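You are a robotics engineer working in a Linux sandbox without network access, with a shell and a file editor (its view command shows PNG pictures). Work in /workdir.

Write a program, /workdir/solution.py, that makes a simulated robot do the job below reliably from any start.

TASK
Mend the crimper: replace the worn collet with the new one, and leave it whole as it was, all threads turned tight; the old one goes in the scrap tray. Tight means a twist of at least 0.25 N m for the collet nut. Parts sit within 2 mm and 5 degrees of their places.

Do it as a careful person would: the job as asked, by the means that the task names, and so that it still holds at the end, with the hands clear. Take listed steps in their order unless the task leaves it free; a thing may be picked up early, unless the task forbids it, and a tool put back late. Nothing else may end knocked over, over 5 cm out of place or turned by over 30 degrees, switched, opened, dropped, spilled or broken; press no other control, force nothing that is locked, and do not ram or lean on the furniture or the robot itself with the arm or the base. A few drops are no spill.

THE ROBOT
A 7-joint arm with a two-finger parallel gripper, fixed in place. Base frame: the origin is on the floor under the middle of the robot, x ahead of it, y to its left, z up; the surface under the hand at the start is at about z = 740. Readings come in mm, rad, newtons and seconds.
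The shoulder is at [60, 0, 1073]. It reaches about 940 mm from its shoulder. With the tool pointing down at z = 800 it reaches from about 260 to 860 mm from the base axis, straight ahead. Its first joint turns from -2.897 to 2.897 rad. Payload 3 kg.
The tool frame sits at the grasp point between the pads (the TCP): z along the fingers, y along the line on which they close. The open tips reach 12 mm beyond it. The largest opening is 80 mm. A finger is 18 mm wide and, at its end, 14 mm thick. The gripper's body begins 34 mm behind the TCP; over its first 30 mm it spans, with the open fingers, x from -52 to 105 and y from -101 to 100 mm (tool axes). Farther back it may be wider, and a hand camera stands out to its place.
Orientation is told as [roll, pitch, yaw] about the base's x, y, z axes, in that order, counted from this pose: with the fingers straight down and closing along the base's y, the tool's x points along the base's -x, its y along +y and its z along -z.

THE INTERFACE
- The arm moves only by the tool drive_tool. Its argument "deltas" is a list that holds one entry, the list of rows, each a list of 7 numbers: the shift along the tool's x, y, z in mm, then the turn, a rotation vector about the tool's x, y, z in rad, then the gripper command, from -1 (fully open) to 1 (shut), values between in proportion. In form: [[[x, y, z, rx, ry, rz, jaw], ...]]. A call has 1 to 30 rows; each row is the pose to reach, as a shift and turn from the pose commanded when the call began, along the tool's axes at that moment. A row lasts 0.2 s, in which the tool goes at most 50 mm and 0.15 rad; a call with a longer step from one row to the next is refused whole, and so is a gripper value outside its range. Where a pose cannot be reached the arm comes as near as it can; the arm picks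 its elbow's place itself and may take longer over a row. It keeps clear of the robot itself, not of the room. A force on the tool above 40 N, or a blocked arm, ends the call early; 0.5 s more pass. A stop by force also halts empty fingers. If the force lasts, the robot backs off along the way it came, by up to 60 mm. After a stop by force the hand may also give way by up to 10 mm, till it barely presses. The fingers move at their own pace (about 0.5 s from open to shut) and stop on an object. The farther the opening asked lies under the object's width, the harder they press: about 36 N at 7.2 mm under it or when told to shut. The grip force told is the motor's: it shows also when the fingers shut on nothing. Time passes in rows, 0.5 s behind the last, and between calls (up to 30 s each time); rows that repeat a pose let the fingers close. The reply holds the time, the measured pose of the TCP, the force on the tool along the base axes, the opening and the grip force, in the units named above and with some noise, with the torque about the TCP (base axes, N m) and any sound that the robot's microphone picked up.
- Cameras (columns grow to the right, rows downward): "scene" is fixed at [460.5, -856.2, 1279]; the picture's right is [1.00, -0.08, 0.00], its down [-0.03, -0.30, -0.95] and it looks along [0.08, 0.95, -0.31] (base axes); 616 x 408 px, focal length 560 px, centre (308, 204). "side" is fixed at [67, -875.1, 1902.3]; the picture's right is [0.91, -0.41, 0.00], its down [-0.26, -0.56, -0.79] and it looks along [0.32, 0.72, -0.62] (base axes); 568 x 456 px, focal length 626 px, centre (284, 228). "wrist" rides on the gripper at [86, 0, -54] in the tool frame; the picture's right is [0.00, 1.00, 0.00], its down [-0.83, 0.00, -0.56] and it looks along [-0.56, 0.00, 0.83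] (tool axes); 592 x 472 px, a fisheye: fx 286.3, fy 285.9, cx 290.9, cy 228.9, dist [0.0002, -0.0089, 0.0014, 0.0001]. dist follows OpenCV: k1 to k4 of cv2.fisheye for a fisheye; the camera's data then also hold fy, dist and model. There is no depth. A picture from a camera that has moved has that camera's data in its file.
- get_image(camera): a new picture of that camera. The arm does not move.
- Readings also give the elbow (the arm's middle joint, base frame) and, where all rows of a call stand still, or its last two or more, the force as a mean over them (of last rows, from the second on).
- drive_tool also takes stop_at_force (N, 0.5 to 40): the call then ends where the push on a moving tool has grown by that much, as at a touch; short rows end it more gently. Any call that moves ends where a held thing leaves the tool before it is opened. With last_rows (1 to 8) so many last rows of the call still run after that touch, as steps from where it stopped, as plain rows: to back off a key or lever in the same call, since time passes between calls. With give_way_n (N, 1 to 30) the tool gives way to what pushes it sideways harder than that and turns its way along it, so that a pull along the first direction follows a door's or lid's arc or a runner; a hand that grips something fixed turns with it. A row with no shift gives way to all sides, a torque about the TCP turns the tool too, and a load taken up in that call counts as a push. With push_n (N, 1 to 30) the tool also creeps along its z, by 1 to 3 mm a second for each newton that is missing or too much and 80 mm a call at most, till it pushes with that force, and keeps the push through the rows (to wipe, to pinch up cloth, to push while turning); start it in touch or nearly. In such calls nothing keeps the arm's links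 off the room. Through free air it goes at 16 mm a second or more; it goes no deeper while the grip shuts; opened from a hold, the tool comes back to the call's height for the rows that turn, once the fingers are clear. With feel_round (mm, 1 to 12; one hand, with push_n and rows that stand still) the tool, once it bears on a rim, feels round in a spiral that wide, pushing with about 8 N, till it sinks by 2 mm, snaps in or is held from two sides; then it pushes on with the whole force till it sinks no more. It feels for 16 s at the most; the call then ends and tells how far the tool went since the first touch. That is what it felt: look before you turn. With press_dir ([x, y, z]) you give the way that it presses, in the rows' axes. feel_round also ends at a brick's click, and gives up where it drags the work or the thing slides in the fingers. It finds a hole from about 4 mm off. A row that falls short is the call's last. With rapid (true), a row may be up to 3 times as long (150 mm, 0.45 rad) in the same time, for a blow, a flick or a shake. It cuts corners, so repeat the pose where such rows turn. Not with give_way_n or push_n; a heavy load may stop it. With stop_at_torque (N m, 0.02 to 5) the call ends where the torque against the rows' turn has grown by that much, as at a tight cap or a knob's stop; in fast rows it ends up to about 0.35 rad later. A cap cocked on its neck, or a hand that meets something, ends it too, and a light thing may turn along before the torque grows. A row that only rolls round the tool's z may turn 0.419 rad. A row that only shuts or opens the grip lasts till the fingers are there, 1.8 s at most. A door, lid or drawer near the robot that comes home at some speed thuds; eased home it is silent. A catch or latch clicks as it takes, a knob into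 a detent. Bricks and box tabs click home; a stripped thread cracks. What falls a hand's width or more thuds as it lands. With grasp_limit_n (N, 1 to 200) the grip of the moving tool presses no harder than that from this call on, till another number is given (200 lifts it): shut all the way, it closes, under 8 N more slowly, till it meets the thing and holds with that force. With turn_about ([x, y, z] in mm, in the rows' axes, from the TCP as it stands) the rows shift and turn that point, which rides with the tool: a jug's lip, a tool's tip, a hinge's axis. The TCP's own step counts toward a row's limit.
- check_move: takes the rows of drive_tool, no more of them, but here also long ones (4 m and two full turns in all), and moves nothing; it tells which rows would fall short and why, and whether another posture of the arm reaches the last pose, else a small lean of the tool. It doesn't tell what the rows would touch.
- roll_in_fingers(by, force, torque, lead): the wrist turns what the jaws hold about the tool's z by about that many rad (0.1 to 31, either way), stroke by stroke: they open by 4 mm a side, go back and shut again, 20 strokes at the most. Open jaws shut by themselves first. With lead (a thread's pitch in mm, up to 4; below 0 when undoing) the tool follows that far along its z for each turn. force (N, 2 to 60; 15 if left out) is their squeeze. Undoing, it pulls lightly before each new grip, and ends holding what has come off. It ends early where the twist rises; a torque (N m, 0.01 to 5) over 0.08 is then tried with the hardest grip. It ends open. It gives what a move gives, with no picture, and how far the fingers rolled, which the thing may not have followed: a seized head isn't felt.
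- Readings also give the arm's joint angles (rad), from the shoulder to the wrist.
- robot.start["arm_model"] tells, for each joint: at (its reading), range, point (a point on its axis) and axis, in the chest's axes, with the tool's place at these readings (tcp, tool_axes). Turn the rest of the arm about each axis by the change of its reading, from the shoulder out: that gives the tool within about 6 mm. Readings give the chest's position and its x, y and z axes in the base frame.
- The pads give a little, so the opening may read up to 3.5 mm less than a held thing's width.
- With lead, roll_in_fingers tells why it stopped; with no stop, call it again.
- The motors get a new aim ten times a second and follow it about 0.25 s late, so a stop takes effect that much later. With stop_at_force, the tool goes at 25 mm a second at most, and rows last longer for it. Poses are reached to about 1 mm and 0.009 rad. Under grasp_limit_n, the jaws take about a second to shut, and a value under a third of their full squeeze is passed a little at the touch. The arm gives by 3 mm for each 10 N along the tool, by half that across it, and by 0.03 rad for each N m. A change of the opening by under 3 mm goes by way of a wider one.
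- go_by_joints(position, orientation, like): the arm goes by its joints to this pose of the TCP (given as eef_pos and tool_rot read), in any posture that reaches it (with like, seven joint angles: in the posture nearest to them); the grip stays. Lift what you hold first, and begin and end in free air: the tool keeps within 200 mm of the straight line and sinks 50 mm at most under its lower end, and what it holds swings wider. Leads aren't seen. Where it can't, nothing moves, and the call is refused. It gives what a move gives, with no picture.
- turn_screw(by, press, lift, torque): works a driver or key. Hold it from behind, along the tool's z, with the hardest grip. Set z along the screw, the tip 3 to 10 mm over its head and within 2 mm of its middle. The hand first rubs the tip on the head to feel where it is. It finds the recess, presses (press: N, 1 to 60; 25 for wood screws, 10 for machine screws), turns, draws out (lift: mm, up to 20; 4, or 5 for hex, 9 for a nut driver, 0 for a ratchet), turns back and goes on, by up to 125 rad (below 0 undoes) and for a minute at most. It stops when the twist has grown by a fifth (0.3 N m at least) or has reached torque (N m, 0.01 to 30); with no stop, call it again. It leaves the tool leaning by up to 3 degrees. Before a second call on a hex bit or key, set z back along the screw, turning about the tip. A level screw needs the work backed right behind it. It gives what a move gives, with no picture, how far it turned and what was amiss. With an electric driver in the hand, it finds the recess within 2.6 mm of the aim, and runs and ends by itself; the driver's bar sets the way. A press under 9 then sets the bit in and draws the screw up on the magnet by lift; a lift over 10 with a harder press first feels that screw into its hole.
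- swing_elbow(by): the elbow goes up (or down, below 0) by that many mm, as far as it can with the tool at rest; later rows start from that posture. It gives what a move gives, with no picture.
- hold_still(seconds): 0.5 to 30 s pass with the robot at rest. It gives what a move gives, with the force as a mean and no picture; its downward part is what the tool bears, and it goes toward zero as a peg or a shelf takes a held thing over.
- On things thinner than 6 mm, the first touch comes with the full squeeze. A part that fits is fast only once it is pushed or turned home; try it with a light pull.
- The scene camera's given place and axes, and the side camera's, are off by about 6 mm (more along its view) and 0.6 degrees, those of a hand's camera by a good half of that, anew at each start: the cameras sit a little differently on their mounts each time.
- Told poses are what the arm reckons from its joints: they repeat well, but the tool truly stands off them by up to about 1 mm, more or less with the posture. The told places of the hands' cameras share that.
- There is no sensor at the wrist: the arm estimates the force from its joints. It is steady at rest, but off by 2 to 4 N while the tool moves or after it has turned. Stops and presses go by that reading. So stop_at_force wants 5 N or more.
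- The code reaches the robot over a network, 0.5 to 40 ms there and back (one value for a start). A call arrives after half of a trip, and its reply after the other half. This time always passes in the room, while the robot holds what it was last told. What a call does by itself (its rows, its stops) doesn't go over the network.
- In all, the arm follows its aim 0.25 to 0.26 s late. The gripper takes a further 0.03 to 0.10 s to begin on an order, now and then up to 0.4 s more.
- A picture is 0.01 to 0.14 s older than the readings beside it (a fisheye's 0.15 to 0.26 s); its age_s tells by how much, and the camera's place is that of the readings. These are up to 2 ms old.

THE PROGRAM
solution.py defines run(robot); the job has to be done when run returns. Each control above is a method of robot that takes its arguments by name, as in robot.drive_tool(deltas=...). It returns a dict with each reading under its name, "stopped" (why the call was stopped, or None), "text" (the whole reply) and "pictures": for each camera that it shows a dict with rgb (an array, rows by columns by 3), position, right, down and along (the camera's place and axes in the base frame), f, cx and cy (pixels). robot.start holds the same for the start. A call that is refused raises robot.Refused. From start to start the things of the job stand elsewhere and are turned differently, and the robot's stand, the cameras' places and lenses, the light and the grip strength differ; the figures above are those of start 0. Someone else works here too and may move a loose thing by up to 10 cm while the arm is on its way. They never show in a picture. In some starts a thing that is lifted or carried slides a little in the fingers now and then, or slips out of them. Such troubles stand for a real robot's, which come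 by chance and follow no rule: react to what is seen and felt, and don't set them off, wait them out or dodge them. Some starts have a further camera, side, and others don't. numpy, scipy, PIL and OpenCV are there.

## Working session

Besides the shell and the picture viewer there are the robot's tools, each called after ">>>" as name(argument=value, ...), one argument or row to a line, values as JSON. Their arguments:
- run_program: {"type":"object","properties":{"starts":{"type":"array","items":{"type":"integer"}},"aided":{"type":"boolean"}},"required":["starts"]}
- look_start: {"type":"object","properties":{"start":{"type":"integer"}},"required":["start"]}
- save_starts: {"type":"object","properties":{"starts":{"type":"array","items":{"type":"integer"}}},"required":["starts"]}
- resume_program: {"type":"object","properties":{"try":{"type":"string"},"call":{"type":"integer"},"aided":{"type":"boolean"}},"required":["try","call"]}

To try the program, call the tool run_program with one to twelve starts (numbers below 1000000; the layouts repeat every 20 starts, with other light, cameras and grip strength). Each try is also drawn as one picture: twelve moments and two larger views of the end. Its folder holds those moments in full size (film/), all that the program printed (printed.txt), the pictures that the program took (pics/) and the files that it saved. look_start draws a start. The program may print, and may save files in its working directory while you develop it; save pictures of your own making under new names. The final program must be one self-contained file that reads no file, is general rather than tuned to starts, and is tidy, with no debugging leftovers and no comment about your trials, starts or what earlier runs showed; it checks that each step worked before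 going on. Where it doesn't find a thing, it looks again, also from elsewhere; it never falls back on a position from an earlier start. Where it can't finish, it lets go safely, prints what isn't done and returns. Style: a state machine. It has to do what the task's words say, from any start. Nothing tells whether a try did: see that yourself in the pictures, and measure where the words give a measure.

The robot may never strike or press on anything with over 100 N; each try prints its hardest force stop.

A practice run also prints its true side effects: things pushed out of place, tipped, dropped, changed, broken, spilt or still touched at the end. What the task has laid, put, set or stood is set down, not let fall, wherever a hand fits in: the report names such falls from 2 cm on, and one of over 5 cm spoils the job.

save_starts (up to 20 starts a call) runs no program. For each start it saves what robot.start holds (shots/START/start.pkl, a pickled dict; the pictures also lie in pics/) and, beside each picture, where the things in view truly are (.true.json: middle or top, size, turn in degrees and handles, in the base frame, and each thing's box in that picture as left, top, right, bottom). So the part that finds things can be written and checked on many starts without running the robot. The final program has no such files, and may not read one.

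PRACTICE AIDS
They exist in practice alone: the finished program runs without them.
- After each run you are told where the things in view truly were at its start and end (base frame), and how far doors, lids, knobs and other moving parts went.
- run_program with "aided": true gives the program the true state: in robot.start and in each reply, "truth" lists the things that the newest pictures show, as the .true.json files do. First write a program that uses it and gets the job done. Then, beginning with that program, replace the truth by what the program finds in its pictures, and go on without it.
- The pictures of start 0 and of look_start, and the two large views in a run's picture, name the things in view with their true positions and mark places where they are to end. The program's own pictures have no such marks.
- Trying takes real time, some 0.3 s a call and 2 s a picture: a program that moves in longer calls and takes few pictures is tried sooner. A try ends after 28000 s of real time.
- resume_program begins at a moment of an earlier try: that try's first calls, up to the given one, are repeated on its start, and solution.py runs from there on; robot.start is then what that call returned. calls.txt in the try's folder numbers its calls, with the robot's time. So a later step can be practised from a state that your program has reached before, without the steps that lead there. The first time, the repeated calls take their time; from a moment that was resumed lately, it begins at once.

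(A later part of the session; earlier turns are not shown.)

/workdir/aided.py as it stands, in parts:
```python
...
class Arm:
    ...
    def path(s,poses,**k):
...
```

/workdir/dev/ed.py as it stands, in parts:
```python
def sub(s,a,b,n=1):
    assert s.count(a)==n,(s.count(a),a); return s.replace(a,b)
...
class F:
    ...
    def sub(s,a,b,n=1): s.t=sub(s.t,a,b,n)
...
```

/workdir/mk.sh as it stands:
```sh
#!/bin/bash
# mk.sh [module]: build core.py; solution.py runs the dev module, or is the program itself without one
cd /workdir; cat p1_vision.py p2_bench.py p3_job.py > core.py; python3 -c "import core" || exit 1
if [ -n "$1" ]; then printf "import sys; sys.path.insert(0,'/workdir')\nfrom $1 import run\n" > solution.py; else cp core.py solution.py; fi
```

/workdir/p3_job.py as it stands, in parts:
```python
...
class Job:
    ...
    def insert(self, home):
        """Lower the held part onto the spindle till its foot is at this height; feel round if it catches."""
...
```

```bash
cd /workdir && sed -n 1,360p p3_job.py
```

```text
# ---------------------------------------------------------------- the job

class State(enum.Enum):
    SURVEY = "find the crimper, the tray and the new collet"
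    PULL_GUARD = "take off the finger guard"
    UNDO_NUT = "take off the collet nut"
    LIFT_RING = "take off the thrust ring"
    SCRAP_COLLET = "put the worn collet in the scrap tray"
    FIT_COLLET = "fit the new collet"
    FIT_RING = "fit the thrust ring"
    FIT_NUT = "screw the collet nut on and tighten it"
    FIT_GUARD = "fit the finger guard"
    CHECK = "check the finished job"
    RECOVER = "free the hand"
    GIVE_UP = "give up"
    LET_GO = "let go where the hand is"
    DONE = "done"


ATTEMPTS = 6
SLIDE = 12.                       # room left for a carried part to slide down in the fingers
TILTS = np.arange(-.6, .91, .05)
SET_DOWN_TILTS = (-.45, .85)      # those that leave the hand clear of the table
LYING_LEAN = .4                   # let go with its axis this near to level, a part stays on its side
# Poses from the crimper's foot that map the table and show the camera's mounting error: x, y, z, yaw, tilt.
SURVEY_POSES = ((-130, 0, 260, 0, 0), (0, 0, 260, 0, 0), (0, 0, 180, 1.6, 0), (0, 0, 180, -1.1, 0),
                (70, 0, 180, 0, 0), (0, 0, 165, 0, .45), (0, 0, 165, 0, -.35), (0, 0, 140, 0, 0))
# Places, from the crimper, to look for a thing that isn't where it was.
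LOOKOUTS = ((-110, 0), (20, -170), (20, 150), (100, 0), (-130, -190), (-130, 170))
# Offsets at which a part is tried on the spindle; the camera judges x less well than y.
FEELING_PATTERN = ((0, 0), (0, 0), (-.9, 0), (.9, 0), (0, -.8), (0, .8), (-1.8, 0), (1.8, 0),
                   (-1, -1), (1, 1), (-1, 1), (1, -1), (-2.8, 0), (2.8, 0), (0, -1.7), (0, 1.7))


class Job:
    def __init__(self, robot):
        self.robot, self.arm = robot, Arm(robot)
        self.camera = Camera(robot.start["pictures"]["wrist"], self.arm.position, self.arm.axes)
        self.bench = None
        self.tried = []           # poses that didn't bring the present step on
        self.placed = set()       # shapes that the hand itself has put where they belong
        self.steps = {
            State.SURVEY: self.survey,
            State.PULL_GUARD: lambda: self.take_off(GUARD),
            State.UNDO_NUT: lambda: self.take_off(NUT),
            State.LIFT_RING: lambda: self.take_off(RING),
            State.SCRAP_COLLET: self.scrap,
            State.FIT_COLLET: lambda: self.put_on(NEW),
            State.FIT_RING: lambda: self.put_on(RING),
            State.FIT_NUT: self.put_on_nut,
            State.FIT_GUARD: lambda: self.put_on(GUARD),
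            State.CHECK: self.check,
        }

    def run(self):
        """The state machine: each step leads to the next, a setback by way of RECOVER back to the step."""
        to_do, setbacks = list(self.steps), 0
        state = to_do[0]
        while state is not State.DONE:
            try:
                if state is State.RECOVER:
                    self.free_hand()
                    state = to_do[0]
                elif state is State.GIVE_UP:
                    print("Not done:", "; ".join(step.value for step in to_do))
                    self.free_hand()
                    state = State.DONE
                elif state is State.LET_GO:
                    self.let_go_here()
                    state = State.DONE
                else:
                    self.steps[state]()
                    print("Done:", to_do.pop(0).value)
                    self.tried.clear()
                    setbacks, state = 0, to_do[0] if to_do else State.DONE
            except (Setback, self.robot.Refused) as trouble:
                print(f"Setback ({state.value}): {trouble}")
                setbacks += 1
                way_out = {State.GIVE_UP: State.LET_GO, State.LET_GO: State.DONE}
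                state = way_out.get(state, State.RECOVER if setbacks < ATTEMPTS else State.GIVE_UP)

    # ------------------------------------------------------------ steps

    def survey(self):
        self.bench = None
        crimper = self.find_crimper()
        views = []
        for *offset, yaw, tilt in SURVEY_POSES:
            self.arm.move(crimper.foot + offset, yaw, tilt)
            views.append(self.look())
        self.calibrate(views, crimper)
        self.bench = bench = Bench(crimper)
        for shape in (GUARD, NUT, RING, WORN):
            bench.parts[shape] = bench.fitted_part(shape)
        bench.find_edges(views)
        for view in views:
            bench.note(view)
        if not bench.find_tray(views[:5], bench.bodies()):
            self.search_tray()
        self.search(NEW, views[:5])

    def take_off(self, shape):
        """Take a part off the spindle and stand it on the table."""
        body = self.locate(shape)
        if self.bench.on_spindle(body):
            self.pick(body)
            self.park()
        self.stand_up(shape)

    def scrap(self):
        """Set the worn collet down in the tray; if it has fallen in, there is one try at doing that properly."""
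        bench = self.bench
        if not (WORN in bench.parts and bench.on_spindle(bench.parts[WORN])) and self.tray_holds_scrap():
            if WORN in self.placed:
                return
            self.placed.add(WORN)
        self.pick(self.locate(WORN))
        self.set_down(lambda: [(0, bench.tray.foot + TRAY_FLOOR * UP)], self.tray_is_at)
        self.placed.add(WORN)
        if not self.tray_holds_scrap():
            raise Setback("the worn collet isn't in the tray")

    def put_on(self, shape, rise=0.):
        """Bring a part home on the spindle; rise is how far over its seat it comes to rest."""
        bench = self.bench
        home = bench.table + shape.seat + rise

        def is_home(body):
            return bench.on_spindle(body) and body.lean < .07 and body.foot[2] < home + 2.5

        body = self.locate(shape)
        if not bench.on_spindle(body) and not bench.on_table(body):
            body = self.stand_up(shape)
        if shape not in self.placed or not is_home(body):
            self.pick(body)
            self.insert(home)
            if shape is GUARD:
                self.latch()
            self.let_go()
            self.placed.add(shape)
            if not is_home(self.locate(shape)):
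                raise Setback(f"the {shape.name} isn't home")

    def put_on_nut(self):
        bench = self.bench

        def height_over_seat():
            nut = self.locate(NUT)
            return nut.foot[2] - bench.table - NUT.seat if bench.on_spindle(nut) else np.inf

        if height_over_seat() > THREAD_LENGTH / 2:
            self.placed.discard(NUT)
            self.put_on(NUT, rise=THREAD_LENGTH)
            self.start_thread(bench.parts[NUT])
        else:
            self.reach_down(self.plan_grasp(bench.parts[NUT]))
        self.tighten()
        if height_over_seat() > 1.2:
            raise Setback("the collet nut isn't all the way down")

    def check(self):
        self.scrap()
        self.put_on(GUARD)
        self.hover(self.bench.crimper.foot + [-100, 0, 240], 0)

    def free_hand(self):
        """Draw back, and set down what the hand holds."""
        arm = self.arm
        table = self.bench.table if self.bench else NOMINAL_TABLE
        if arm.width == 0 and not arm.held:
            with contextlib.suppress(Setback):
                arm.open()
        if arm.cramped:
            arm.unwind(table + TALLEST + 60)
        if arm.held:
            self.draw_off()
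            self.park()
        else:
            arm.rise(max(table + 160 - arm.position[2], 0))

    def let_go_here(self):
        """The last resort: lower what the hand holds till it rests on something."""
        if self.arm.held and self.arm.touch_down(self.bench.table):
            self.let_go()

    # ------------------------------------------------------------ looking

    def look(self):
        self.arm.settle()
        rgb = self.robot.get_image(camera="wrist")["pictures"]["wrist"]["rgb"]
        view = View(self.camera, rgb, self.arm.measured_position, self.arm.measured_axes, self.arm.opening)
        if self.bench:
            self.bench.note(view)
        return view

    def find_crimper(self):
        """Find the guard on the crimper's deck: in one view from afar, then with a second from nearer."""
        arm = self.arm
        arm.rise(max(NOMINAL_TABLE + 300 - arm.position[2], 0))
        height = arm.position[2]
        spots = grid(np.arange(250, 800, 10), np.arange(-600, 610, 10), [NOMINAL_TABLE + GUARD.seat])
        spots = spots[np.linalg.norm(spots[:, :2], axis=1) < 830]
        points = (spots[:, None] + np.vstack([circle(24, 50, 8), circle(24, 15, 8)])).reshape(-1, 3)
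        for lookout in ((430, 200), (430, 50), (380, 350), (430, -150), (380, -350)):
            arm.move([*lookout, height], 0, 0)
            far = self.look()
            yellow = (far.read(far.coloured("yellow"), points) & far.shows(points)).reshape(len(spots), -1).mean(1)
            guesses = []
            while yellow.max() > .3 and len(guesses) < 40:
                spot = spots[yellow.argmax()]
                guesses.append(Body.standing(GUARD, spot, spot[2]))
                yellow[np.linalg.norm(spots - spot, axis=1) < 30] = 0
            for guard in best_shifts(guesses, [far], [], level_shifts(20, 2), 3):
                if agreement(fitted(guard, [far], [], (5, 5, 5, 1e-4, 1e-4, 1e-4)), [far], []) < GOOD_MATCH:
                    continue
                arm.move([*(guard.centre[:2] - [60, 0]), height])
                near = self.look()
                guard, = best_shifts([guard], [near], [], level_shifts(20, 2), 1)
                crimper = Body.standing(CRIMPER, guard.centre, guard.foot[2] - GUARD.seat)
                self.fit_crimper([near], crimper, guard, calibrate=False)
                if min(agreement(guard, [near], []), agreement(crimper, [near], [guard])) > GOOD_MATCH:
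                    table = circle(120, 0, 60) + crimper.foot
                    self.camera.cast[:2] = np.median(near.read(near.tint, table), axis=0)[:2]
                    return Body.standing(CRIMPER, crimper.centre, NOMINAL_TABLE)
        raise Setback("the crimper wasn't found")

    def fit_crimper(self, views, crimper, guard, calibrate):
        """Fit crimper and guard as one; with calibrate, also how the camera sits on the hand."""
        foot = crimper.foot

        def adjust(x):
            crimper.centre = foot + x[:3] + CRIMPER.height / 2 * UP
            guard.centre = crimper.foot + (GUARD.seat + GUARD.height / 2) * UP
            if calibrate:
                self.camera.correct(x[3:])

        fit(views, [crimper, guard], [], adjust, [20] * 3 + ([4] * 3 + [.008] * 3) * calibrate,
            (14, 10, 6, 4, 3, 2, 2) if calibrate else (5, 3, 2))

    def calibrate(self, views, crimper):
        guard = Body.standing(GUARD, crimper.centre, crimper.foot[2] + GUARD.seat)
        self.fit_crimper(views, crimper, guard, calibrate=True)
        if min(agreement(guard, [view], []) for view in views) < GOOD_MATCH:
            self.camera.correct(np.zeros(6))
            raise Setback("the views of the crimper don't agree")

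    def lookouts(self, first):
        """Pairs of views from above, at this place first and then all round the crimper."""
        for xy in (first[:2], *(self.bench.spindle + LOOKOUTS)):
            views = []
            for yaw in (-.6, .6):
                self.hover(within_reach(np.array([*xy, self.bench.table + 170]), 760), yaw, width=FULL_OPENING)
                views.append(self.look())
            yield views

    def search_tray(self):
        bench = self.bench
        for views in self.lookouts(bench.tray.centre if bench.tray else bench.spindle):
            if bench.find_tray(views, self.in_the_way()):
                return
        raise Setback("the scrap tray wasn't found")

    def in_the_way(self):
        return [*self.bench.bodies(), *([self.arm.load] if self.arm.held else [])]

    def search(self, shape, at_hand=None):
        """Find a part in whatever pose; at_hand are views to try before new ones are taken."""
        bench, doubtful, tried = self.bench, [], []

        def is_there(body):
            if any(np.linalg.norm(body.centre - place) < 15 for place in tried):
                return False
            tried.append(body.centre)
            return self.inspect(body)

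        for views in itertools.chain([at_hand] if at_hand else [], self.lookouts(self.arm.position)):
            bench.find_tray(views, bench.bodies())
            for score, body in bench.candidates(shape, views):
                if views is at_hand and score > SURE_MATCH and bench.on_table(body):
                    bench.parts[shape] = Body.standing(shape, body.centre, bench.table)
                    return
                if score < GOOD_MATCH:
                    doubtful.append((score, body))
                elif is_there(body):
                    return
        for score, body in sorted(doubtful, key=lambda pair: -pair[0])[:12]:
            if score > GOOD_MATCH / 2 and is_there(body):
                return
        raise Setback(f"the {shape.name} wasn't found")

    def inspect(self, guess):
        """Look closely from two sides for the part's pose; True if a third look bears that out."""
        bench, shape = self.bench, guess.shape
        low, high = yaw_limits(guess.centre)
        if abs(guess.axis[2]) > .7:
            yaws = (-.9, .9)
        else:
            first = (guess.heading - low + .3) % np.pi + low - .3
            yaws = np.clip([first, first + np.pi], low, high)
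        views = []
        for yaw in yaws:
            self.hover(within_reach(guess.centre + (shape.radius + LOOK_HEIGHT) * UP, 810), yaw, width=FULL_OPENING)
            views.append(self.look())
        others = bench.bodies()
        resting = [pose for level in bench.supports(guess.centre[:2])
                   for pose in resting_poses(shape, guess.centre, level, 24)]
        guesses = [guess, *best_shifts([guess, *resting], views, others, level_shifts(12, 1), 5)]
        found = [fitted(pose, views, others, (4, 4, 4, .2, .2, .2), reaches=(6, 4, 3, 2, 2)) for pose in guesses]
        body = max(found, key=lambda body: agreement(body, views, others))
        return agreement(body, views, others) > SURE_MATCH and bench.has_room_for(body) and self.confirm(body)

    def confirm(self, guess):
        """Look from right above the pose that would take the part; note it on the map, or strike it off."""
        bench, shape = self.bench, guess.shape
        bench.parts[shape] = guess
        try:
            self.hover_over(self.plan_grasp(guess))
        except OutOfReach:
            del bench.parts[shape]
            return False
        views, others = [self.look()], bench.bodies(shape)
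        if bench.on_spindle(guess):
            guess, = best_shifts([guess], views, others, grid([0], [0], np.arange(-7, 7.1, .5)), 1)
            guess = fitted(guess, views, others, (.01, 1, 2, 1e-4, 1e-4, 1e-4))
            if shape is not NUT and abs(guess.foot[2] - bench.table - shape.seat) < 2:
                guess = bench.fitted_part(shape)
        else:
            guess, = best_shifts([guess], views, others, level_shifts(8, 1), 1)
        bench.parts[shape] = fitted(guess, views, others, (3, 3, .01, 1e-3, 1e-3, .1))
        if agreement(bench.parts[shape], views, others) < GOOD_MATCH:
            del bench.parts[shape]
        return shape in bench.parts

    def locate(self, shape):
        """Make sure where a part is; search for it if it isn't where it was."""
        if shape not in self.bench.parts or not self.confirm(self.bench.parts[shape]):
            self.search(shape)
        return self.bench.parts[shape]

    def tray_holds_scrap(self):
        """Look into the tray from above: whether the worn collet rests on its floor."""
        bench = self.bench
        for _ in range(3):
            place = bench.tray.foot
            self.hover(within_reach(place + 110 * UP, 810), 0., width=FULL_OPENING)
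            view = self.look()
            if self.tray_is_at(view, place):
                break
        for score, body in bench.candidates(WORN, [view]):
            if score > FAIR_MATCH and bench.tray.holds(body.centre) and body.bottom < bench.table + TRAY_FLOOR + 4:
                bench.parts[WORN] = body
                return True
        return False

    def tray_is_at(self, view, place):
        if not self.bench.find_tray([view], self.in_the_way()):
            self.search_tray()
            return False
```

```bash
cd /workdir && sed -n 360,700p p3_job.py; cat harness.py droptest.py dev/ed.py
```

```text
            return False
        return np.linalg.norm((self.bench.tray.centre - place)[:2]) < 4

    def is_free(self, view, place):
        """Whether the view shows bare table at this place; if not, the place is struck off the map."""
        bench, radius = self.bench, self.arm.held.shape.radius + 14
        points = level_shifts(radius, 2)
        points = points[np.linalg.norm(points, axis=1) < radius] + place
        points = points[view.shows(points) & ~view.read(view.silhouette(self.arm.load, 7), points)]
        tint = view.read(view.tint, points) - self.camera.cast
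        foreign = (view.read(view.steepness, points) > .5) | (abs(tint[:, :2]).max(1) > .3)
        if foreign.sum() > .02 * len(points):
            bench.bare[bench.footprint(circle(radius, 0, 16) + place) > 0] = False
            return False
        return True

    def check_hold(self, view):
        """Measure how the part sits in the fingers; it may have slid or swung between the pads."""
        expected, frame, shape = self.arm.load, view.axes, self.arm.held.shape
        slides = grid((-8, 0, 8), [0], np.arange(-4, shape.height - shape.hold + TIP_REACH, 8)) @ frame.T
        swings = [turn(frame[:, 1] * angle) for angle in np.arange(-.7, .71, .1)]
        guesses = [expected.moved(swing, view.position - swing @ view.position + slide)
                   for swing in swings for slide in slides]
        guesses = best_shifts(guesses, [view], [], grid(range(-4, 5), [0], range(-4, 5)) @ frame.T, 4)
        steady = fitted(expected, [view], [], (.5, .3, .05, 1e-3, 1e-3, 1e-3), frame, (3, 2, 2))
        slid = [fitted(guess, [view], [], (3, .3, 3, .003, .1, .003), frame, (6, 4, 3, 2, 2))
                for guess in [expected, *guesses]]
        body = max([steady, *slid], key=lambda body: agreement(body, [view], []) + .05 * (body is steady)
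                   - np.linalg.norm(body.centre - expected.centre) / 250)
        if agreement(body, [view], []) > GOOD_MATCH:
            self.arm.take_load(body)

    # ------------------------------------------------------------ planning

    def best_pose(self, options, shape):
        """Of the (cost, pose), the cheapest that is in reach and leaves the hand room."""
        hindrance, refused = self.bench.hindrance(shape), []
        rated = [(cost + hindrance(pose) + 80 * sum(map(pose.is_like, self.tried)), pose) for cost, pose in options]
        for cost, pose in sorted(rated, key=lambda option: option[0]):
            if np.isinf(cost) or len(refused) > 40:
                break
            if not any(map(pose.is_like, refused)):
                if self.arm.reaches(pose):
                    return pose
                refused.append(pose)
        raise OutOfReach(f"no pose of the hand suits the {shape.name}")

    def plan_grasp(self, body):
        """A pose that takes the part; a fallen one so that it can be stood up, or else only moved."""
        shape = body.shape
        if self.bench.on_spindle(body):
            return Pose(body.foot + shape.hold * UP, 0., 0., 2 * shape.radius)
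        standing, heading = body.lean < .1, body.heading
        yaws = np.arange(-1.6, 3.3, .2) if abs(body.axis[2]) > .995 else heading + np.pi * np.arange(-1, 3)
        hold = shape.hold if standing else min(shape.hold, shape.drums[0][2] - 5)
        options = []
        for yaw, tilt in itertools.product(yaws, (0, -.15, .15, -.3, .3) if standing else TILTS):
            axes = tool_axes(yaw, tilt)
            position = body.centre + body.axis * np.copysign(hold - shape.height / 2, -body.axis @ axes[:, 2])
            upright_at = upright_tilt(in_tool_frame(body, position, axes))
            lean = abs(upright_at - np.clip(upright_at, *SET_DOWN_TILTS))
            if standing or shape is WORN:
                cost = 30 * abs(tilt)
            elif lean < shape.settles or lean < np.pi / 2 + LYING_LEAN < body.lean:
                cost = 30 * lean
            else:
                cost = 100 + 10 * abs(tilt)
            options += [(cost + less, Pose(position, yaw, tilt, 2 * shape.radius, GRASP_PLAY - less)) for less in (0, 10)]
        if abs(body.axis[2]) < .3:
            for yaw, tilt, aside in itertools.product(heading + np.pi * np.arange(-1.5, 2), TILTS[::2], (-8, -4, 0, 4, 8)):
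                position = body.centre + aside * tool_axes(yaw, 0)[:, 0]
                cost = (30 if shape is WORN else 105) + 10 * abs(tilt) + aside ** 2 / 3
                options.append((cost, Pose(position, yaw, tilt, shape.height, 14)))
        options = [(cost + 2 * abs(pose.yaw), pose.drawn_back(body)) for cost, pose in options]
        return self.best_pose([option for option in options if option[1]], shape)

    def plan_set_down(self, places):
        """A pose that stands the held part at one of the places; failing that, on its side or on its top."""
        held, upright, options = self.arm.held, upright_tilt(self.arm.held), []
        shape, hindrance = held.shape, self.bench.hindrance(held.shape)
        tilts = [0.] if abs(held.axis[1]) > .7 else [upright, 0.] if abs(upright) < .2 else TILTS
        rests = ((0, shape.settles), (np.pi / 2, LYING_LEAN), (np.pi, shape.settles))
        for yaw, tilt, (lean, tolerance) in itertools.product(np.arange(-1.6, 3.3, .4), tilts, rests):
            body = held.moved(tool_axes(yaw, tilt), 0)
            if abs(body.lean - lean) > tolerance:
                continue
            offset = np.array([*body.centre[:2], body.bottom])
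            for cost, place in places:
                cost += 2 * abs(yaw) + 40 * abs(body.lean - lean) + (20 * abs(tilt) if shape is WORN else 40 * lean)
                if lean == np.pi / 2 and shape is not WORN:
                    cost += min(200, *map(hindrance, righting_poses(body.moved(np.eye(3), place - offset))))
                options.append((cost, Pose(place - offset, yaw, tilt, self.arm.opening, RELEASE_PLAY)))
        return self.best_pose(options, shape)

    # ------------------------------------------------------------ moving

    def hover(self, position, yaw, tilt=0., width=None):
        """Go over all that is in the way to this pose, or as low over it as is safe."""
        arm, bench = self.arm, self.bench
        if width and not arm.held:
            arm.width = width
        heights = np.maximum(cv2.dilate(bench.heights(), disc(3)) + (SLIDE if arm.held else 0), 50)
        start, end = np.array([*arm.position[:2], 0, arm.yaw, arm.tilt]), np.array([*position[:2], 0, yaw, tilt])
        lowest = []
        for pose in np.linspace(start, end, int(np.linalg.norm((end - start) * [1, 1, 1, 100, 100]) / 8) + 2):
            axes = tool_axes(*pose[3:])
            points = hand_points(pose[:3], axes, max(arm.width, arm.opening))
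            if arm.held:
                points = np.vstack([points, arm.held.moved(axes, pose[:3]).corners()])
            lowest.append(14 - bench.clearance(heights, points))
        level, height = max(lowest), max(position[2], lowest[-1])
        if np.allclose([*arm.position, arm.yaw, arm.tilt], [*position[:2], height, yaw, tilt], atol=.05):
            return
        if level > arm.position[2] + 2:
            arm.rise(level - arm.position[2])
        arm.move([*position[:2], max(level, height)], yaw, tilt)
        if level > height + 2:
            arm.rise(height - level)

    def hover_over(self, pose):
        self.hover(pose.position + LOOK_HEIGHT * UP, pose.yaw, pose.tilt, pose.width)

    def reach_down(self, pose):
        """From above a part, bring the open fingers round it."""
        arm, height = self.arm, pose.position[2]
        self.hover_over(pose)
        arm.move([*pose.position[:2], arm.position[2]], pose.yaw, pose.tilt)
        if arm.touch_down(height, TOUCH_FORCE + 2, step=5) and arm.position[2] > height + 8:
            raise Setback("the fingers met something on their way down")

    def grip(self, span):
        self.arm.close()
        if not span - 4 < self.arm.opening < span + 1:
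            raise Setback("the fingers didn't close on the part alone")

    def take(self, body):
        """From now on the gripped part rides with the hand, centred and squared by the pads."""
        arm = self.arm
        arm.take_load(body)
        axis = arm.held.axis
        squared = unit(axis * ([0, 1, 0] if abs(axis[1]) > .7 else [1, 0, 1]))
        arm.held.axes = turn(np.cross(axis, squared)) @ arm.held.axes
        arm.held.centre[1] = 0
        del self.bench.parts[body.shape]
        self.placed.discard(body.shape)

    def pick(self, body):
        self.tried.append(self.plan_grasp(body))
        self.reach_down(self.tried[-1])
        if body.shape is NUT and self.bench.on_spindle(body):
            self.unscrew(body)
        else:
            self.grip(self.tried[-1].span)
            self.take(body)
        self.tried.pop()
        self.draw_off()

    def draw_off(self):
        """Lift the held part straight up, gently, till it is clear of what it sat on."""
        arm, bench = self.arm, self.bench
        over_spindle = np.linalg.norm(arm.load.centre[:2] - bench.spindle) < 20
        rise = bench.stack_top() + 4 - arm.load.bottom if over_spindle else 10
        if rise > 0:
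            arm.rise(rise, step=6)

    def let_go(self):
        """Open and draw back; the part is expected to settle where it is."""
        body, shape, bench = self.arm.load, self.arm.held.shape, self.bench
        lowest = body.bottom
        support = min([*bench.supports(body.centre[:2]), bench.table], key=lambda level: abs(level - lowest))
        if bench.on_spindle(body):
            settled = Body.standing(shape, bench.spindle, body.foot[2])
        elif body.lean < shape.settles:
            settled = Body.standing(shape, body.foot, support)
        elif body.lean > np.pi - shape.settles:
            settled = Body.standing(shape, body.reversed().foot, support).reversed()
        else:
            settled = lying(shape, body.centre, support, body.heading)
        bench.parts[shape] = settled
        self.arm.open(RELEASE_PLAY)
        self.arm.rise(LOOK_HEIGHT, step=15)

    def set_down(self, places, is_ready):
        """Set the held part down at one of the places, once a look from above shows it to be ready."""
        arm = self.arm
        for _ in range(5):
            position, yaw, tilt, *_ = pose = self.plan_set_down(places())
            planned = arm.held.moved(tool_axes(yaw, tilt), position)
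            self.hover_over(pose)
            view = self.look()
            self.check_hold(view)
            body = arm.held.moved(tool_axes(yaw, tilt), position)
            steady = abs(body.lean - planned.lean) < .15 and np.linalg.norm((body.centre - planned.centre)[:2]) < 3
            if is_ready(view, np.array([*body.centre[:2], self.bench.table])) and steady:
                break
        else:
            raise Setback("no place was found to set the part down")
        if body.lean > body.shape.settles:
            self.tried.append(pose)
        height = position[2] + planned.bottom - body.bottom
        arm.rise(min(height + 30 - arm.position[2], 0), step=20)
        if not arm.touch_down(height - 14) or arm.position[2] > height + 22:
            raise Setback("the part didn't touch down where the table should be")
        self.let_go()

    def park(self):
        shape = self.arm.held.shape
        self.set_down(lambda: self.bench.free_places(shape, 16), self.is_free)

    def stand_up(self, shape):
        """See that a part stands upright on the table; a fallen one is turned in up to two goes."""
        for _ in range(4):
            body = self.locate(shape)
            if self.bench.on_table(body):
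                return body
            self.pick(body)
            self.park()
        raise Setback(f"the {shape.name} doesn't stand")

    def insert(self, home):
        """Lower the held part onto the spindle till its foot is at this height; feel round if it catches."""
        arm, bench = self.arm, self.bench
        mouth = bench.stack_top()

        def pose(xy, height):
            tilt, shape = upright_tilt(arm.held), arm.held.shape
            if abs(tilt) > .35 or np.linalg.norm(arm.held.foot) > shape.hold + 8:
                raise Setback(f"the {shape.name} has slid in the fingers")
            return np.array([*xy, height]) - tool_axes(0, tilt) @ arm.held.foot, 0., tilt

        self.hover(*pose(bench.spindle, mouth + 14))
        for offset in np.array(FEELING_PATTERN):
            if not offset.any():
                view = self.look()
                self.check_hold(view)
                others = [*bench.parts.values(), arm.load]
                spindle = fitted(bench.crimper, [view], others, (.5, .5, .3, 1e-4, 1e-4, 1e-4), reaches=(3, 2, 2)).centre[:2]
            arm.move(*pose(spindle + offset, arm.load.foot[2]), step=10)
            arm.move(*pose(spindle + offset, mouth + 3), step=10)
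            miss = np.array([*(spindle + offset - arm.load.foot[:2]), 0])
            arm.move(arm.position + miss)
            arm.touch_down(arm.position[2] + home - 7 - arm.load.foot[2])
            # The tips of a tilted hand can land on the spindle just before the part is down.
            if arm.load.foot[2] < home + 1.5 + 6 * abs(arm.tilt):
                return
            arm.rise(mouth + 5 - arm.load.foot[2], step=6)
        raise Setback(f"the {arm.held.shape.name} doesn't go home")

    def latch(self):
        """Press the held guard into its catch till a light pull no longer lifts it."""
        arm = self.arm
        for depth in (4, 6, 8):
            arm.rise(-depth, step=1)
            arm.settle()
            arm.rise(arm.measured_position[2] - arm.position[2], step=2)
            if not arm.follows_pull(1.6):
                return
        raise Setback("the finger guard doesn't latch")

    # ------------------------------------------------------------ the thread

    def stroke_yaws(self):
        first = yaw_limits(self.bench.spindle)[0] + .3
        return first, first + STROKE

    def unscrew(self, nut):
        """With the fingers round the nut, undo it stroke by stroke till a light pull lifts it."""
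        arm = self.arm
        first, last = self.stroke_yaws()
        position = np.array([*self.bench.spindle, nut.foot[2] + NUT.hold])
        nearly_off = self.bench.table + NUT.seat + THREAD_LENGTH + NUT.hold - 2 * STROKE_LEAD
        for _ in range(16):
            arm.move(position, step=10)
            arm.move(yaw=first, swing=.35)
            self.grip(2 * NUT.radius)
            if position[2] > nearly_off and arm.follows_pull(NUT_PULL):
                self.take(Body.standing(NUT, arm.measured_position, arm.measured_position[2] - NUT.hold))
                return
            position = position + STROKE_LEAD * UP
            arm.move(position, last, swing=.3)
            arm.open()
        raise Setback("the collet nut doesn't come off")

    def start_thread(self, nut):
        """Turn the nut under a light push till a pull no longer lifts it."""
        arm = self.arm
        first, last = self.stroke_yaws()
        position = np.array([*self.bench.spindle, nut.foot[2] + NUT.hold])
        self.reach_down(self.plan_grasp(nut))
        for _ in range(5):
            arm.move(position, step=10)
            arm.move(yaw=last, swing=.35)
            self.grip(2 * NUT.radius)
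            loose = arm.follows_pull(NUT_PULL)
            if loose:
                arm.move(position - 1.5 * UP, step=1)
                arm.move(position - (1.5 + STROKE_LEAD) * UP, first)
            arm.move([*position[:2], position[2] - STROKE_LEAD * loose], step=1)
            arm.open()
            if not loose:
                return
        raise Setback("the collet nut doesn't catch its thread")

    def firm_twist(self, position):
        """Turn the nut on with a firm grip; the twist that it bears while the pads slip on it."""
        arm, twists = self.arm, []
        arm.move(position, self.stroke_yaws()[1] - .3, 0.)
        self.grip(2 * NUT.radius)
        while len(twists) < 17 and arm.move(yaw=arm.yaw - .1, swing=.06, stop_at_force=30):
            twists.append(arm.reading["wrist_torque"][2])
        arm.open()
        return np.median(twists[1:]) if len(twists) > 8 else 0.

    def tighten(self):
        """Run the nut down till the twist rises, then make sure of that twist with a stroke of its own."""
        arm, bench = self.arm, self.bench
        seated = bench.fitted_part(NUT)
        position = seated.foot + NUT.hold * UP
        for by in (20, *[6] * 7):
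            arm.move([*position[:2], max(arm.position[2], position[2])], np.mean(self.stroke_yaws()), 0.)
            arm.reading = self.robot.roll_in_fingers(by=by, torque=TIGHTENING_TORQUE, lead=PITCH)
            arm.take_measured_pose()
            if by == 20 and not arm.reading["stopped"]:
                continue
            twist = self.firm_twist(position)
            print(f"Twist on the collet nut: {twist:.2f} N m")
            if twist > 1.2 * TIGHT:
                bench.parts[NUT] = seated
                arm.rise(LOOK_HEIGHT, step=15)
                return
        raise Setback("the collet nut doesn't come tight")


def run(robot):
    Job(robot).run()
"""dev only: runs core with logging of pictures and of estimates against the truth"""
import sys,pickle,time,traceback; sys.path.insert(0,'/workdir')
import numpy as np, cv2, core as S
np.set_printoptions(precision=2,suppress=True,linewidth=200)
class Spy:
    def __init__(s,r): s.r=r; s.start=r.start; s.Refused=r.Refused; s.truth={}; s.n=0; s.last=r.start
    def __getattr__(s,k):
        def f(**kw):
            r=getattr(s.r,k)(**kw)
            if 'eef_pos' in r: s.last=r
            if k=='get_image':
                s.truth={t['name']:t for t in r.get('truth') or []}; s.n+=1; pic=dict(r['pictures']['wrist']); rgb=pic.pop('rgb')
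                fr=sys._getframe(2); tag=fr.f_code.co_name; j=s.job
                cv2.imwrite(f'x_{s.n:03d}_{tag}.png',rgb[:,:,::-1])
                pk=lambda b:b and (b.shape.name,b.centre,b.axes)
                pickle.dump(dict(pic=pic,truth=r.get('truth'),last={k:v for k,v in s.last.items() if k not in('pictures','truth')},cam=(j.camera.place,j.camera.axes,j.camera.cast),held=pk(j.arm.held),
                    bench=j.bench and dict(bodies=[pk(b) for b in j.bench.bodies()],tray=j.bench.tray and (j.bench.tray.centre,np.arctan2(j.bench.tray.axes[1,0],j.bench.tray.axes[0,0])),beyond=np.packbits(j.bench.beyond),aside=np.packbits(j.bench.aside),origin=j.bench.origin,bare=np.packbits(j.bench.bare),pale=np.packbits(j.bench.pale))),open(f'x_{s.n:03d}_{tag}.pkl','wb'))
            elif k=='roll_in_fingers': print('    roll',r.get('fingers rolled'),r['stopped'],r['eef_pos'],r['tool_rot'],r.get('heard') or '')
            elif r.get('heard') or (r['stopped'] and 'as was asked' not in r['stopped']): print('    !',r.get('heard') or '',(r['stopped'] or '')[:90],r['eef_pos'],'o',r['opening'],'t',r['time_s'])
            if k=='drive_tool' and 'out of reach' in r['text']: print('    SHORT',r['eef_pos'],r['tool_rot'],r['joint angles'],[l for l in r['text'].split('\n') if 'out of reach' in l][0][45:140])
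            return r
        return f
def tr(spy,b):
    t=spy.truth.get(b.shape.name); return '' if not t else 'err %s true tilt %s'%(b.centre-t['centre'],t['tilt'])
def make(robot):
    spy=Spy(robot); job=spy.job=S.Job(spy)
    def wrap(name,post):
        f=getattr(job,name)
        def g(*a,**k):
            r=f(*a,**k); post(r,*a); return r
        setattr(job,name,g)
    look=job.look
    def sc(b): return '%.2f'%S.agreement(b,[job.lastview],job.bench.bodies(b.shape))
    init=S.View.__init__
    def vi(v,*a): init(v,*a); job.lastview=v
    S.View.__init__=vi
    wrap('locate',lambda b,s:print('  #%d locate'%spy.n,s.name,b.centre,'lean %.2f'%b.lean,sc(b),tr(spy,b)))
    cand=S.Bench.candidates
    def cd(b,shape,views):
        r=cand(b,shape,views); print('  #%d candidates'%spy.n,[('%.2f'%s,np.round(x.centre).tolist()) for s,x in r[:3]]); return r
    S.Bench.candidates=cd
    wrap('calibrate',lambda r,v,c:print('  calibrated',c.foot,job.camera.place-job.camera.told_place))
    wrap('search',lambda r,s,*a:print('  #%d search'%spy.n,s.name,job.bench.parts[s].centre,job.bench.parts[s].axis,tr(spy,job.bench.parts[s])))
    ins=job.inspect
    def inspect(g):
        r=ins(g); print('  #%d inspect'%spy.n,g.centre,g.axis,r); return r
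    job.inspect=inspect
    wrap('confirm',lambda r,g:r or print('  #%d NOT CONFIRMED'%spy.n,g.shape.name,g.centre,'lean %.2f'%g.lean,tr(spy,g)))
    wrap('tray_holds_scrap',lambda r:print('  #%d tray holds'%spy.n,r,r and tr(spy,job.bench.parts[S.WORN])))
    wrap('take',lambda r,b:print('    take',job.arm.held.centre,job.arm.held.axis,'o',job.arm.opening,'yaw %.2f tilt %.2f'%(job.arm.yaw,job.arm.tilt)))
    wrap('check_hold',lambda r,v:print('  #%d hold'%spy.n,job.arm.held.centre,'%.3f'%S.upright_tilt(job.arm.held),'%.2f'%S.agreement(job.arm.load,[v],[]),tr(spy,job.arm.load)))
    td=job.arm.touch_down
    def touch(h,*a,**k):
        r=td(h,*a,**k)
        if job.arm.held: print('    touch',r,'foot',job.arm.load.foot,'lean %.2f'%job.arm.load.lean,'yaw %.2f tilt %.2f'%(job.arm.yaw,job.arm.tilt),'t',job.arm.reading['time_s'])
        elif r: print('    TOUCH empty',job.arm.position,h)
        return r
    job.arm.touch_down=touch
    return job,spy
class Tee:
    def __init__(s): s.f=open('log.txt','w'); s.o=sys.stdout
    def write(s,t): s.f.write(t)
    def flush(s): s.f.flush()
def logged(fn):
    tee=sys.stdout=Tee(); t=time.process_time()
    try: fn()
    except Exception: print('CRASH',traceback.format_exc())
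    sys.stdout=tee.o; tee.f.close()
    for l in open('log.txt'):
        if l.startswith(('Setback','Not done','CRASH','Twist','BREAK','DROP')) or 'crack' in l: print(l.rstrip()[:150])
    print('sounds',[l.split()[1] for l in open('log.txt') if l.startswith('    ! ') and l.split()[1] in('pop','snap','thud')],'cpu %.0f'%(time.process_time()-t))
def run(robot):
    job,spy=make(robot); logged(job.run)
    sys.stdout.flush()
def restore(robot,f):
    """job with the camera and the bench as they were at a saved picture"""
    d=pickle.load(open(f,'rb'))
    if 'wrist' not in (robot.start.get('pictures') or {}):
        r=robot.get_image(camera='wrist'); robot.start['pictures']=r['pictures']
    job,spy=make(robot); job.camera.place,job.camera.axes,job.camera.cast=d['cam']
    sh={s.name:s for s in (S.CRIMPER,S.GUARD,S.NUT,S.RING,S.NEW,S.WORN)}
    mk=lambda b:b and S.Body(sh[b[0]],b[1],b[2]); B=d['bench']; bs=[mk(b) for b in B['bodies']]
    job.bench=b=S.Bench(bs[0]); b.parts={x.shape:x for x in bs[1:]}; b.tray=S.Tray(S.TRAY,np.array([*B['tray'][0][:2],b.table+15]),S.turn(S.UP*B['tray'][1]))
    un=lambda a:np.unpackbits(a)[:b.bare.size].reshape(b.bare.shape)>0
    if 'beyond' in B: b.beyond,b.aside=un(B['beyond']),un(B['aside'])
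    b.bare,b.pale=un(B['bare']),un(B['pale']); job.arm.held=mk(d['held']); job.arm.width=0. if job.arm.held else job.arm.opening
    return job,spy
def breakaway(robot,job,forces=(8,12,16,20,24,28,34,200)):
    """dev: undo strokes of 0.5 rad with rising grip; prints how far the nut followed"""
    arm=job.arm; b=job.bench; P=np.array([*b.spindle,b.table+S.NUT.seat+S.NUT.hold])
    def yaw():
        r=robot.get_image(camera='wrist'); return {x['name']:x for x in r['truth']}['collet nut']['yaw']
    arm.width=61; job.reach_down(P,0); y0=yaw(); out=[]
    for F in forces:
        arm.move(P,-.25); arm.width=0.; arm.move(grasp_limit_n=F); arm.move(); g=arm.reading['grip_force']
        arm.move(yaw=.25,swing=.06); arm.open(61); y=yaw(); out.append((g,y-y0)); 
        if y-y0>40: break
    print('BREAKAWAY from',y0,out); arm.rise(50)
"""dev only: lets parts fall on purpose during carries, to exercise the recovery"""
import sys; sys.path.insert(0,'/workdir')
import numpy as np, core as S, harness as H, json
def run(robot):
    cfg=json.load(open('/workdir/drop.json'))
    job,spy=H.make(robot); arm=job.arm
    rng=np.random.default_rng([cfg['seed'],int(abs(robot.start['eef_pos'][0])*10),int(abs(robot.start['eef_pos'][1])*10),int(robot.start['pictures']['wrist']['rgb'].sum()%9973)])
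    left=[cfg['max']]; done={}
    drive=arm.drive
    def d(poses,**o):
        if arm.held and left[0] and np.linalg.norm((poses[-1][0]-arm.position)[:2])>60:
            n=arm.held.shape.name
            if done.get(n,0)<cfg.get('each',1) and rng.random()<cfg['p'].get(n,0):
                done[n]=done.get(n,0)+1; left[0]-=1
                k=int(rng.integers(0,max(1,int(len(poses)*rng.uniform(.2,1))))); rows=arm.rows(poses)
                rows=rows[:k+3]
                for r in rows[k:]: r[6]=max(1-2*(arm.opening+14)/80,-1)
                rows+= [rows[-1]]*3
                arm.reading=spy.drive_tool(deltas=[rows]); arm.take_measured_pose()
                print('DROP',n,arm.position)
                arm.reading=spy.drive_tool(deltas=[[[0,0,-30,0,0,0,rows[-1][6]]]*2+[[0,0,-30,0,0,0,1]]*6]); arm.take_measured_pose()
                arm.check_grip(); raise S.Setback('still held?')
        return drive(poses,**o)
    arm.drive=d
    H.logged(job.run); sys.stdout.flush()
def sub(s,a,b,n=1):
    assert s.count(a)==n,(s.count(a),a); return s.replace(a,b)
def between(s,a,b,new):
    i=s.index(a); j=s.index(b,i); return s[:i]+new+s[j:]
class F:
    def __init__(s,n): s.p='/workdir/'+{1:'p1_vision.py',2:'p2_bench.py',3:'p3_job.py'}.get(n,n); s.t=open(s.p).read()
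    def __enter__(s): return s
    def __exit__(s,e,*a):
        if e is None: open(s.p,'w').write(s.t)
    def sub(s,a,b,n=1): s.t=sub(s.t,a,b,n)
    def between(s,a,b,new): s.t=between(s.t,a,b,new)
```

```bash
cd /workdir && python3 - <<'E'
import sys; sys.path.insert(0,'dev')
from ed import F
with F(1) as f:
    f.sub("""GOOD_MATCH = .3        # least agreement of a model with a picture where the thing is expected
FAIR_MATCH = .4        # where it is likely
SURE_MATCH = .53       # and anywhere else
""","""GOOD_MATCH = .3        # least agreement of a model with a picture where the thing is expected
FAINT_MATCH = .22      # in the shade of the tray
SURE_MATCH = .53       # and anywhere else
""")
with F(3) as f:
    f.sub("FAIR_MATCH","FAINT_MATCH")
E
cat drop.json; ./mk.sh droptest; cat sm.sh
```

```text
{"seed":3,"max":3,"each":2,"p":{"worn collet":0.8,"new collet":0.8}}
#!/bin/bash
# sm.sh RUN [n]: last n lines of a run's log
grep -v "^Done" /workdir/runs/$1/log.txt | tail -${2:-30} | cut -c1-${3:-170}
```

>>> run_program(
  starts=[1,4,7,10,12,17],
  aided=true,
)

```text
start 1: the program ran to its end; ended at 847 s after 517 calls; force stops 0; side effects: none; picture: runs/044_start1/film.png
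truly, at the start (base frame, mm): new collet middle [549.0, 162.0, 759.0], turned -130.0 degrees; collet nut middle [510.0, 270.0, 824.0], turned -90.0 degrees; finger guard middle [510.0, 270.0, 819.0], turned -90.0 degrees; worn collet middle [510.0, 270.0, 820.0], turned -90.0 degrees; scrap top [580.0, 425.0, 744.0], turned -90.0 degrees
truly, at the end (base frame, mm): new collet middle [510.0, 270.0, 820.0], turned 57.0 degrees; collet nut middle [510.0, 270.0, 824.0], turned 19.0 degrees; finger guard middle [510.0, 270.0, 819.0], turned -44.0 degrees; worn collet middle [591.0, 471.0, 754.0], turned -112.0 degrees; scrap top [586.0, 463.0, 744.0], turned -89.0 degrees; scrap tray middle [586.0, 463.0, 755.0], turned -89.0 degrees; red plug middle [509.0, -18.0, 746.0], turned -90.0 degrees; red air hose middle [393.0, -60.0, 743.0]; leaflet middle [806.0, 194.0, 873.0], turned -90.0 degrees
DROP worn collet [549.6 363.8 868.4]
Setback (put the worn collet in the scrap tray): the worn collet slipped out of the fingers
DROP worn collet [552.3 363.  866.9]
Setback (put the worn collet in the scrap tray): the worn collet slipped out of the fingers
DROP new collet [520.3 242.2 867.9]
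Setback (fit the new collet): the new collet slipped out of the fingers
Twist on the collet nut: 0.45 N m
sounds ['pop', 'thud', 'snap'] cpu 69

start 4: the program ran to its end; ended at 708 s after 450 calls; force stops 3, the hardest at 40 N; side effects: none; picture: runs/044_start4/film.png
truly, at the start (base frame, mm): new collet middle [496.0, 69.0, 759.0], turned -113.0 degrees; collet nut middle [510.0, 170.0, 824.0], turned -90.0 degrees; finger guard middle [510.0, 170.0, 819.0], turned -90.0 degrees; scrap top [580.0, 325.0, 744.0], turned -90.0 degrees
truly, at the end (base frame, mm): new collet middle [510.0, 170.0, 820.0], turned -170.0 degrees; collet nut middle [510.0, 170.0, 824.0], turned 20.0 degrees; finger guard middle [510.0, 170.0, 819.0], turned -90.0 degrees; worn collet middle [579.0, 326.0, 754.0], turned -90.0 degrees; scrap top [580.0, 325.0, 744.0], turned -90.0 degrees; scrap tray middle [580.0, 325.0, 755.0], turned -90.0 degrees; red plug middle [509.0, -118.0, 746.0], turned -90.0 degrees; red air hose middle [393.0, -160.0, 743.0]; leaflet middle [787.0, 99.0, 873.0], turned -93.0 degrees; red plug middle [509.0, -202.0, 746.0], turned -90.0 degrees
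Setback (take off the thrust ring): the thrust ring slipped out of the fingers
DROP worn collet [549.4 263.1 866.7]
Setback (put the worn collet in the scrap tray): the worn collet slipped out of the fingers
DROP worn collet [478.  247.3 829.9]
Setback (put the worn collet in the scrap tray): the worn collet slipped out of the fingers
Twist on the collet nut: 0.40 N m
sounds ['pop', 'snap'] cpu 54

start 7: the program ran to its end; ended at 811 s after 512 calls; force stops 0; side effects: none; picture: runs/044_start7/film.png
truly, at the start (base frame, mm): new collet middle [503.0, 168.0, 759.0], turned 97.0 degrees; collet nut middle [460.0, 370.0, 824.0], turned -90.0 degrees; finger guard middle [460.0, 370.0, 819.0], turned -90.0 degrees; worn collet middle [460.0, 370.0, 820.0], turned -90.0 degrees; scrap top [530.0, 525.0, 744.0], turned -90.0 degrees; scrap tray middle [530.0, 525.0, 755.0], turned -90.0 degrees; leaflet middle [710.0, 314.0, 873.0], turned -91.0 degrees; red plug middle [459.0, 82.0, 746.0], turned -90.0 degrees
truly, at the end (base frame, mm): new collet middle [460.0, 370.0, 820.0], turned 155.0 degrees; collet nut middle [460.0, 370.0, 824.0], turned -1.0 degrees; finger guard middle [460.0, 370.0, 819.0], turned -90.0 degrees; worn collet middle [532.0, 527.0, 763.0], turned -113.0 degrees; scrap top [530.0, 525.0, 744.0], turned -90.0 degrees; scrap tray middle [530.0, 525.0, 755.0], turned -90.0 degrees; leaflet middle [710.0, 314.0, 873.0], turned -91.0 degrees; red plug middle [459.0, 82.0, 746.0], turned -90.0 degrees; red air hose middle [343.0, 40.0, 743.0]; red plug middle [459.0, -2.0, 746.0], turned -90.0 degrees
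DROP worn collet [517.2 493.6 868.1]
Setback (put the worn collet in the scrap tray): the worn collet slipped out of the fingers
DROP new collet [469.1 332.4 867.6]
Setback (fit the new collet): the new collet slipped out of the fingers
DROP new collet [474.4 306.1 868.3]
Setback (fit the new collet): the new collet slipped out of the fingers
Setback (fit the thrust ring): the thrust ring slipped out of the fingers
Setback (fit the thrust ring): the thrust ring slipped out of the fingers
Setback (fit the thrust ring): the thrust ring slipped out of the fingers
Twist on the collet nut: 0.41 N m
sounds ['pop', 'thud', 'thud', 'snap'] cpu 65

start 10: the program ran to its end; ended at 1048 s after 626 calls; force stops 0; side effects: none; picture: runs/044_start10/film.png
truly, at the start (base frame, mm): new collet middle [562.0, 57.0, 759.0], turned 16.0 degrees; collet nut middle [560.0, 220.0, 824.0], turned -90.0 degrees; finger guard middle [560.0, 220.0, 819.0], turned -90.0 degrees; scrap top [630.0, 375.0, 744.0], turned -90.0 degrees; red plug middle [559.0, -68.0, 746.0], turned -90.0 degrees; red air hose middle [443.0, -110.0, 743.0]; red plug middle [559.0, -152.0, 746.0], turned -90.0 degrees; green plug middle [559.0, -208.0, 746.0], turned -90.0 degrees
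truly, at the end (base frame, mm): new collet middle [560.0, 220.0, 820.0], turned 11.0 degrees; collet nut middle [560.0, 220.0, 824.0], turned 18.0 degrees; finger guard middle [560.0, 220.0, 819.0], turned -90.0 degrees; worn collet middle [633.0, 375.0, 754.0], turned -111.0 degrees; scrap top [630.0, 375.0, 744.0], turned -90.0 degrees; scrap tray middle [630.0, 375.0, 755.0], turned -90.0 degrees; red plug middle [559.0, -68.0, 746.0], turned -90.0 degrees; red air hose middle [443.0, -110.0, 743.0]; leaflet middle [874.0, 214.0, 873.0], turned -81.0 degrees
DROP worn collet [601.4 312.3 867.7]
Setback (put the worn collet in the scrap tray): the worn collet slipped out of the fingers
DROP worn collet [603.2 312.6 866.9]
Setback (put the worn collet in the scrap tray): the worn collet slipped out of the fingers
Setback (put the worn collet in the scrap tray): the worn collet wasn't found
DROP new collet [559.4 154.2 867.5]
Setback (fit the new collet): the new collet slipped out of the fingers
Setback (fit the new collet): the new collet slipped out of the fingers
Twist on the collet nut: 0.28 N m
Twist on the collet nut: 0.41 N m
sounds ['pop', 'thud', 'thud', 'snap'] cpu 84

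start 12: the program ran to its end; ended at 648 s after 402 calls; force stops 0; side effects: none; picture: runs/044_start12/film.png
truly, at the start (base frame, mm): new collet middle [697.0, 66.0, 759.0], turned 153.0 degrees; collet nut middle [610.0, 270.0, 824.0], turned -90.0 degrees; finger guard middle [610.0, 270.0, 819.0], turned -90.0 degrees; scrap top [680.0, 425.0, 744.0], turned -90.0 degrees; red air hose middle [493.0, -60.0, 743.0]; red plug middle [609.0, -18.0, 746.0], turned -90.0 degrees; red plug middle [609.0, -102.0, 746.0], turned -90.0 degrees; green plug middle [609.0, -158.0, 746.0], turned -90.0 degrees; green air hose middle [493.0, -200.0, 743.0]
truly, at the end (base frame, mm): new collet middle [610.0, 270.0, 820.0], turned -116.0 degrees; collet nut middle [610.0, 270.0, 824.0], turned 83.0 degrees; finger guard middle [610.0, 270.0, 819.0], turned -90.0 degrees; worn collet middle [673.0, 424.0, 754.0], turned 47.0 degrees; scrap top [683.0, 433.0, 744.0], turned -92.0 degrees; scrap tray middle [683.0, 433.0, 755.0], turned -92.0 degrees; red plug middle [609.0, -18.0, 746.0], turned -90.0 degrees; red air hose middle [493.0, -60.0, 743.0]; leaflet middle [903.0, 268.0, 873.0], turned -82.0 degrees; red plug middle [609.0, -102.0, 746.0], turned -90.0 degrees
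DROP worn collet [677.9 424.5 867.9]
Setback (put the worn collet in the scrap tray): the worn collet slipped out of the fingers
DROP worn collet [688.5 415.  817.3]
Setback (put the worn collet in the scrap tray): the worn collet slipped out of the fingers
Twist on the collet nut: 0.45 N m
sounds ['pop', 'thud', 'snap'] cpu 45

start 17: the program ran to its end; ended at 730 s after 453 calls; force stops 0; side effects: none; picture: runs/044_start17/film.png
truly, at the start (base frame, mm): new collet middle [491.0, 391.0, 759.0], turned 156.0 degrees; collet nut middle [560.0, 270.0, 824.0], turned -90.0 degrees; finger guard middle [560.0, 270.0, 819.0], turned -90.0 degrees; worn collet middle [560.0, 270.0, 820.0], turned -90.0 degrees; scrap top [630.0, 425.0, 744.0], turned -90.0 degrees; red plug middle [559.0, -102.0, 746.0], turned -90.0 degrees; green plug middle [559.0, -158.0, 746.0], turned -90.0 degrees; red plug middle [559.0, -18.0, 746.0], turned -90.0 degrees; green plug middle [559.0, -242.0, 746.0], turned -90.0 degrees; red air hose middle [443.0, -60.0, 743.0]; green air hose middle [443.0, -200.0, 743.0]
truly, at the end (base frame, mm): new collet middle [560.0, 270.0, 820.0], turned -3.0 degrees; collet nut middle [560.0, 270.0, 824.0], turned 14.0 degrees; finger guard middle [560.0, 270.0, 819.0], turned -90.0 degrees; worn collet middle [630.0, 426.0, 763.0], turned -90.0 degrees; scrap top [630.0, 425.0, 744.0], turned -90.0 degrees; scrap tray middle [630.0, 425.0, 755.0], turned -90.0 degrees; red plug middle [559.0, -18.0, 746.0], turned -90.0 degrees; leaflet middle [834.0, 232.0, 873.0], turned -97.0 degrees; red air hose middle [443.0, -60.0, 743.0]; red plug middle [559.0, -102.0, 746.0], turned -90.0 degrees
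DROP new collet [543.  300.  868.5]
Setback (fit the new collet): the new collet slipped out of the fingers
Setback (fit the new collet): the new collet doesn't stand
Twist on the collet nut: 0.38 N m
sounds ['pop', 'thud', 'snap'] cpu 93
```

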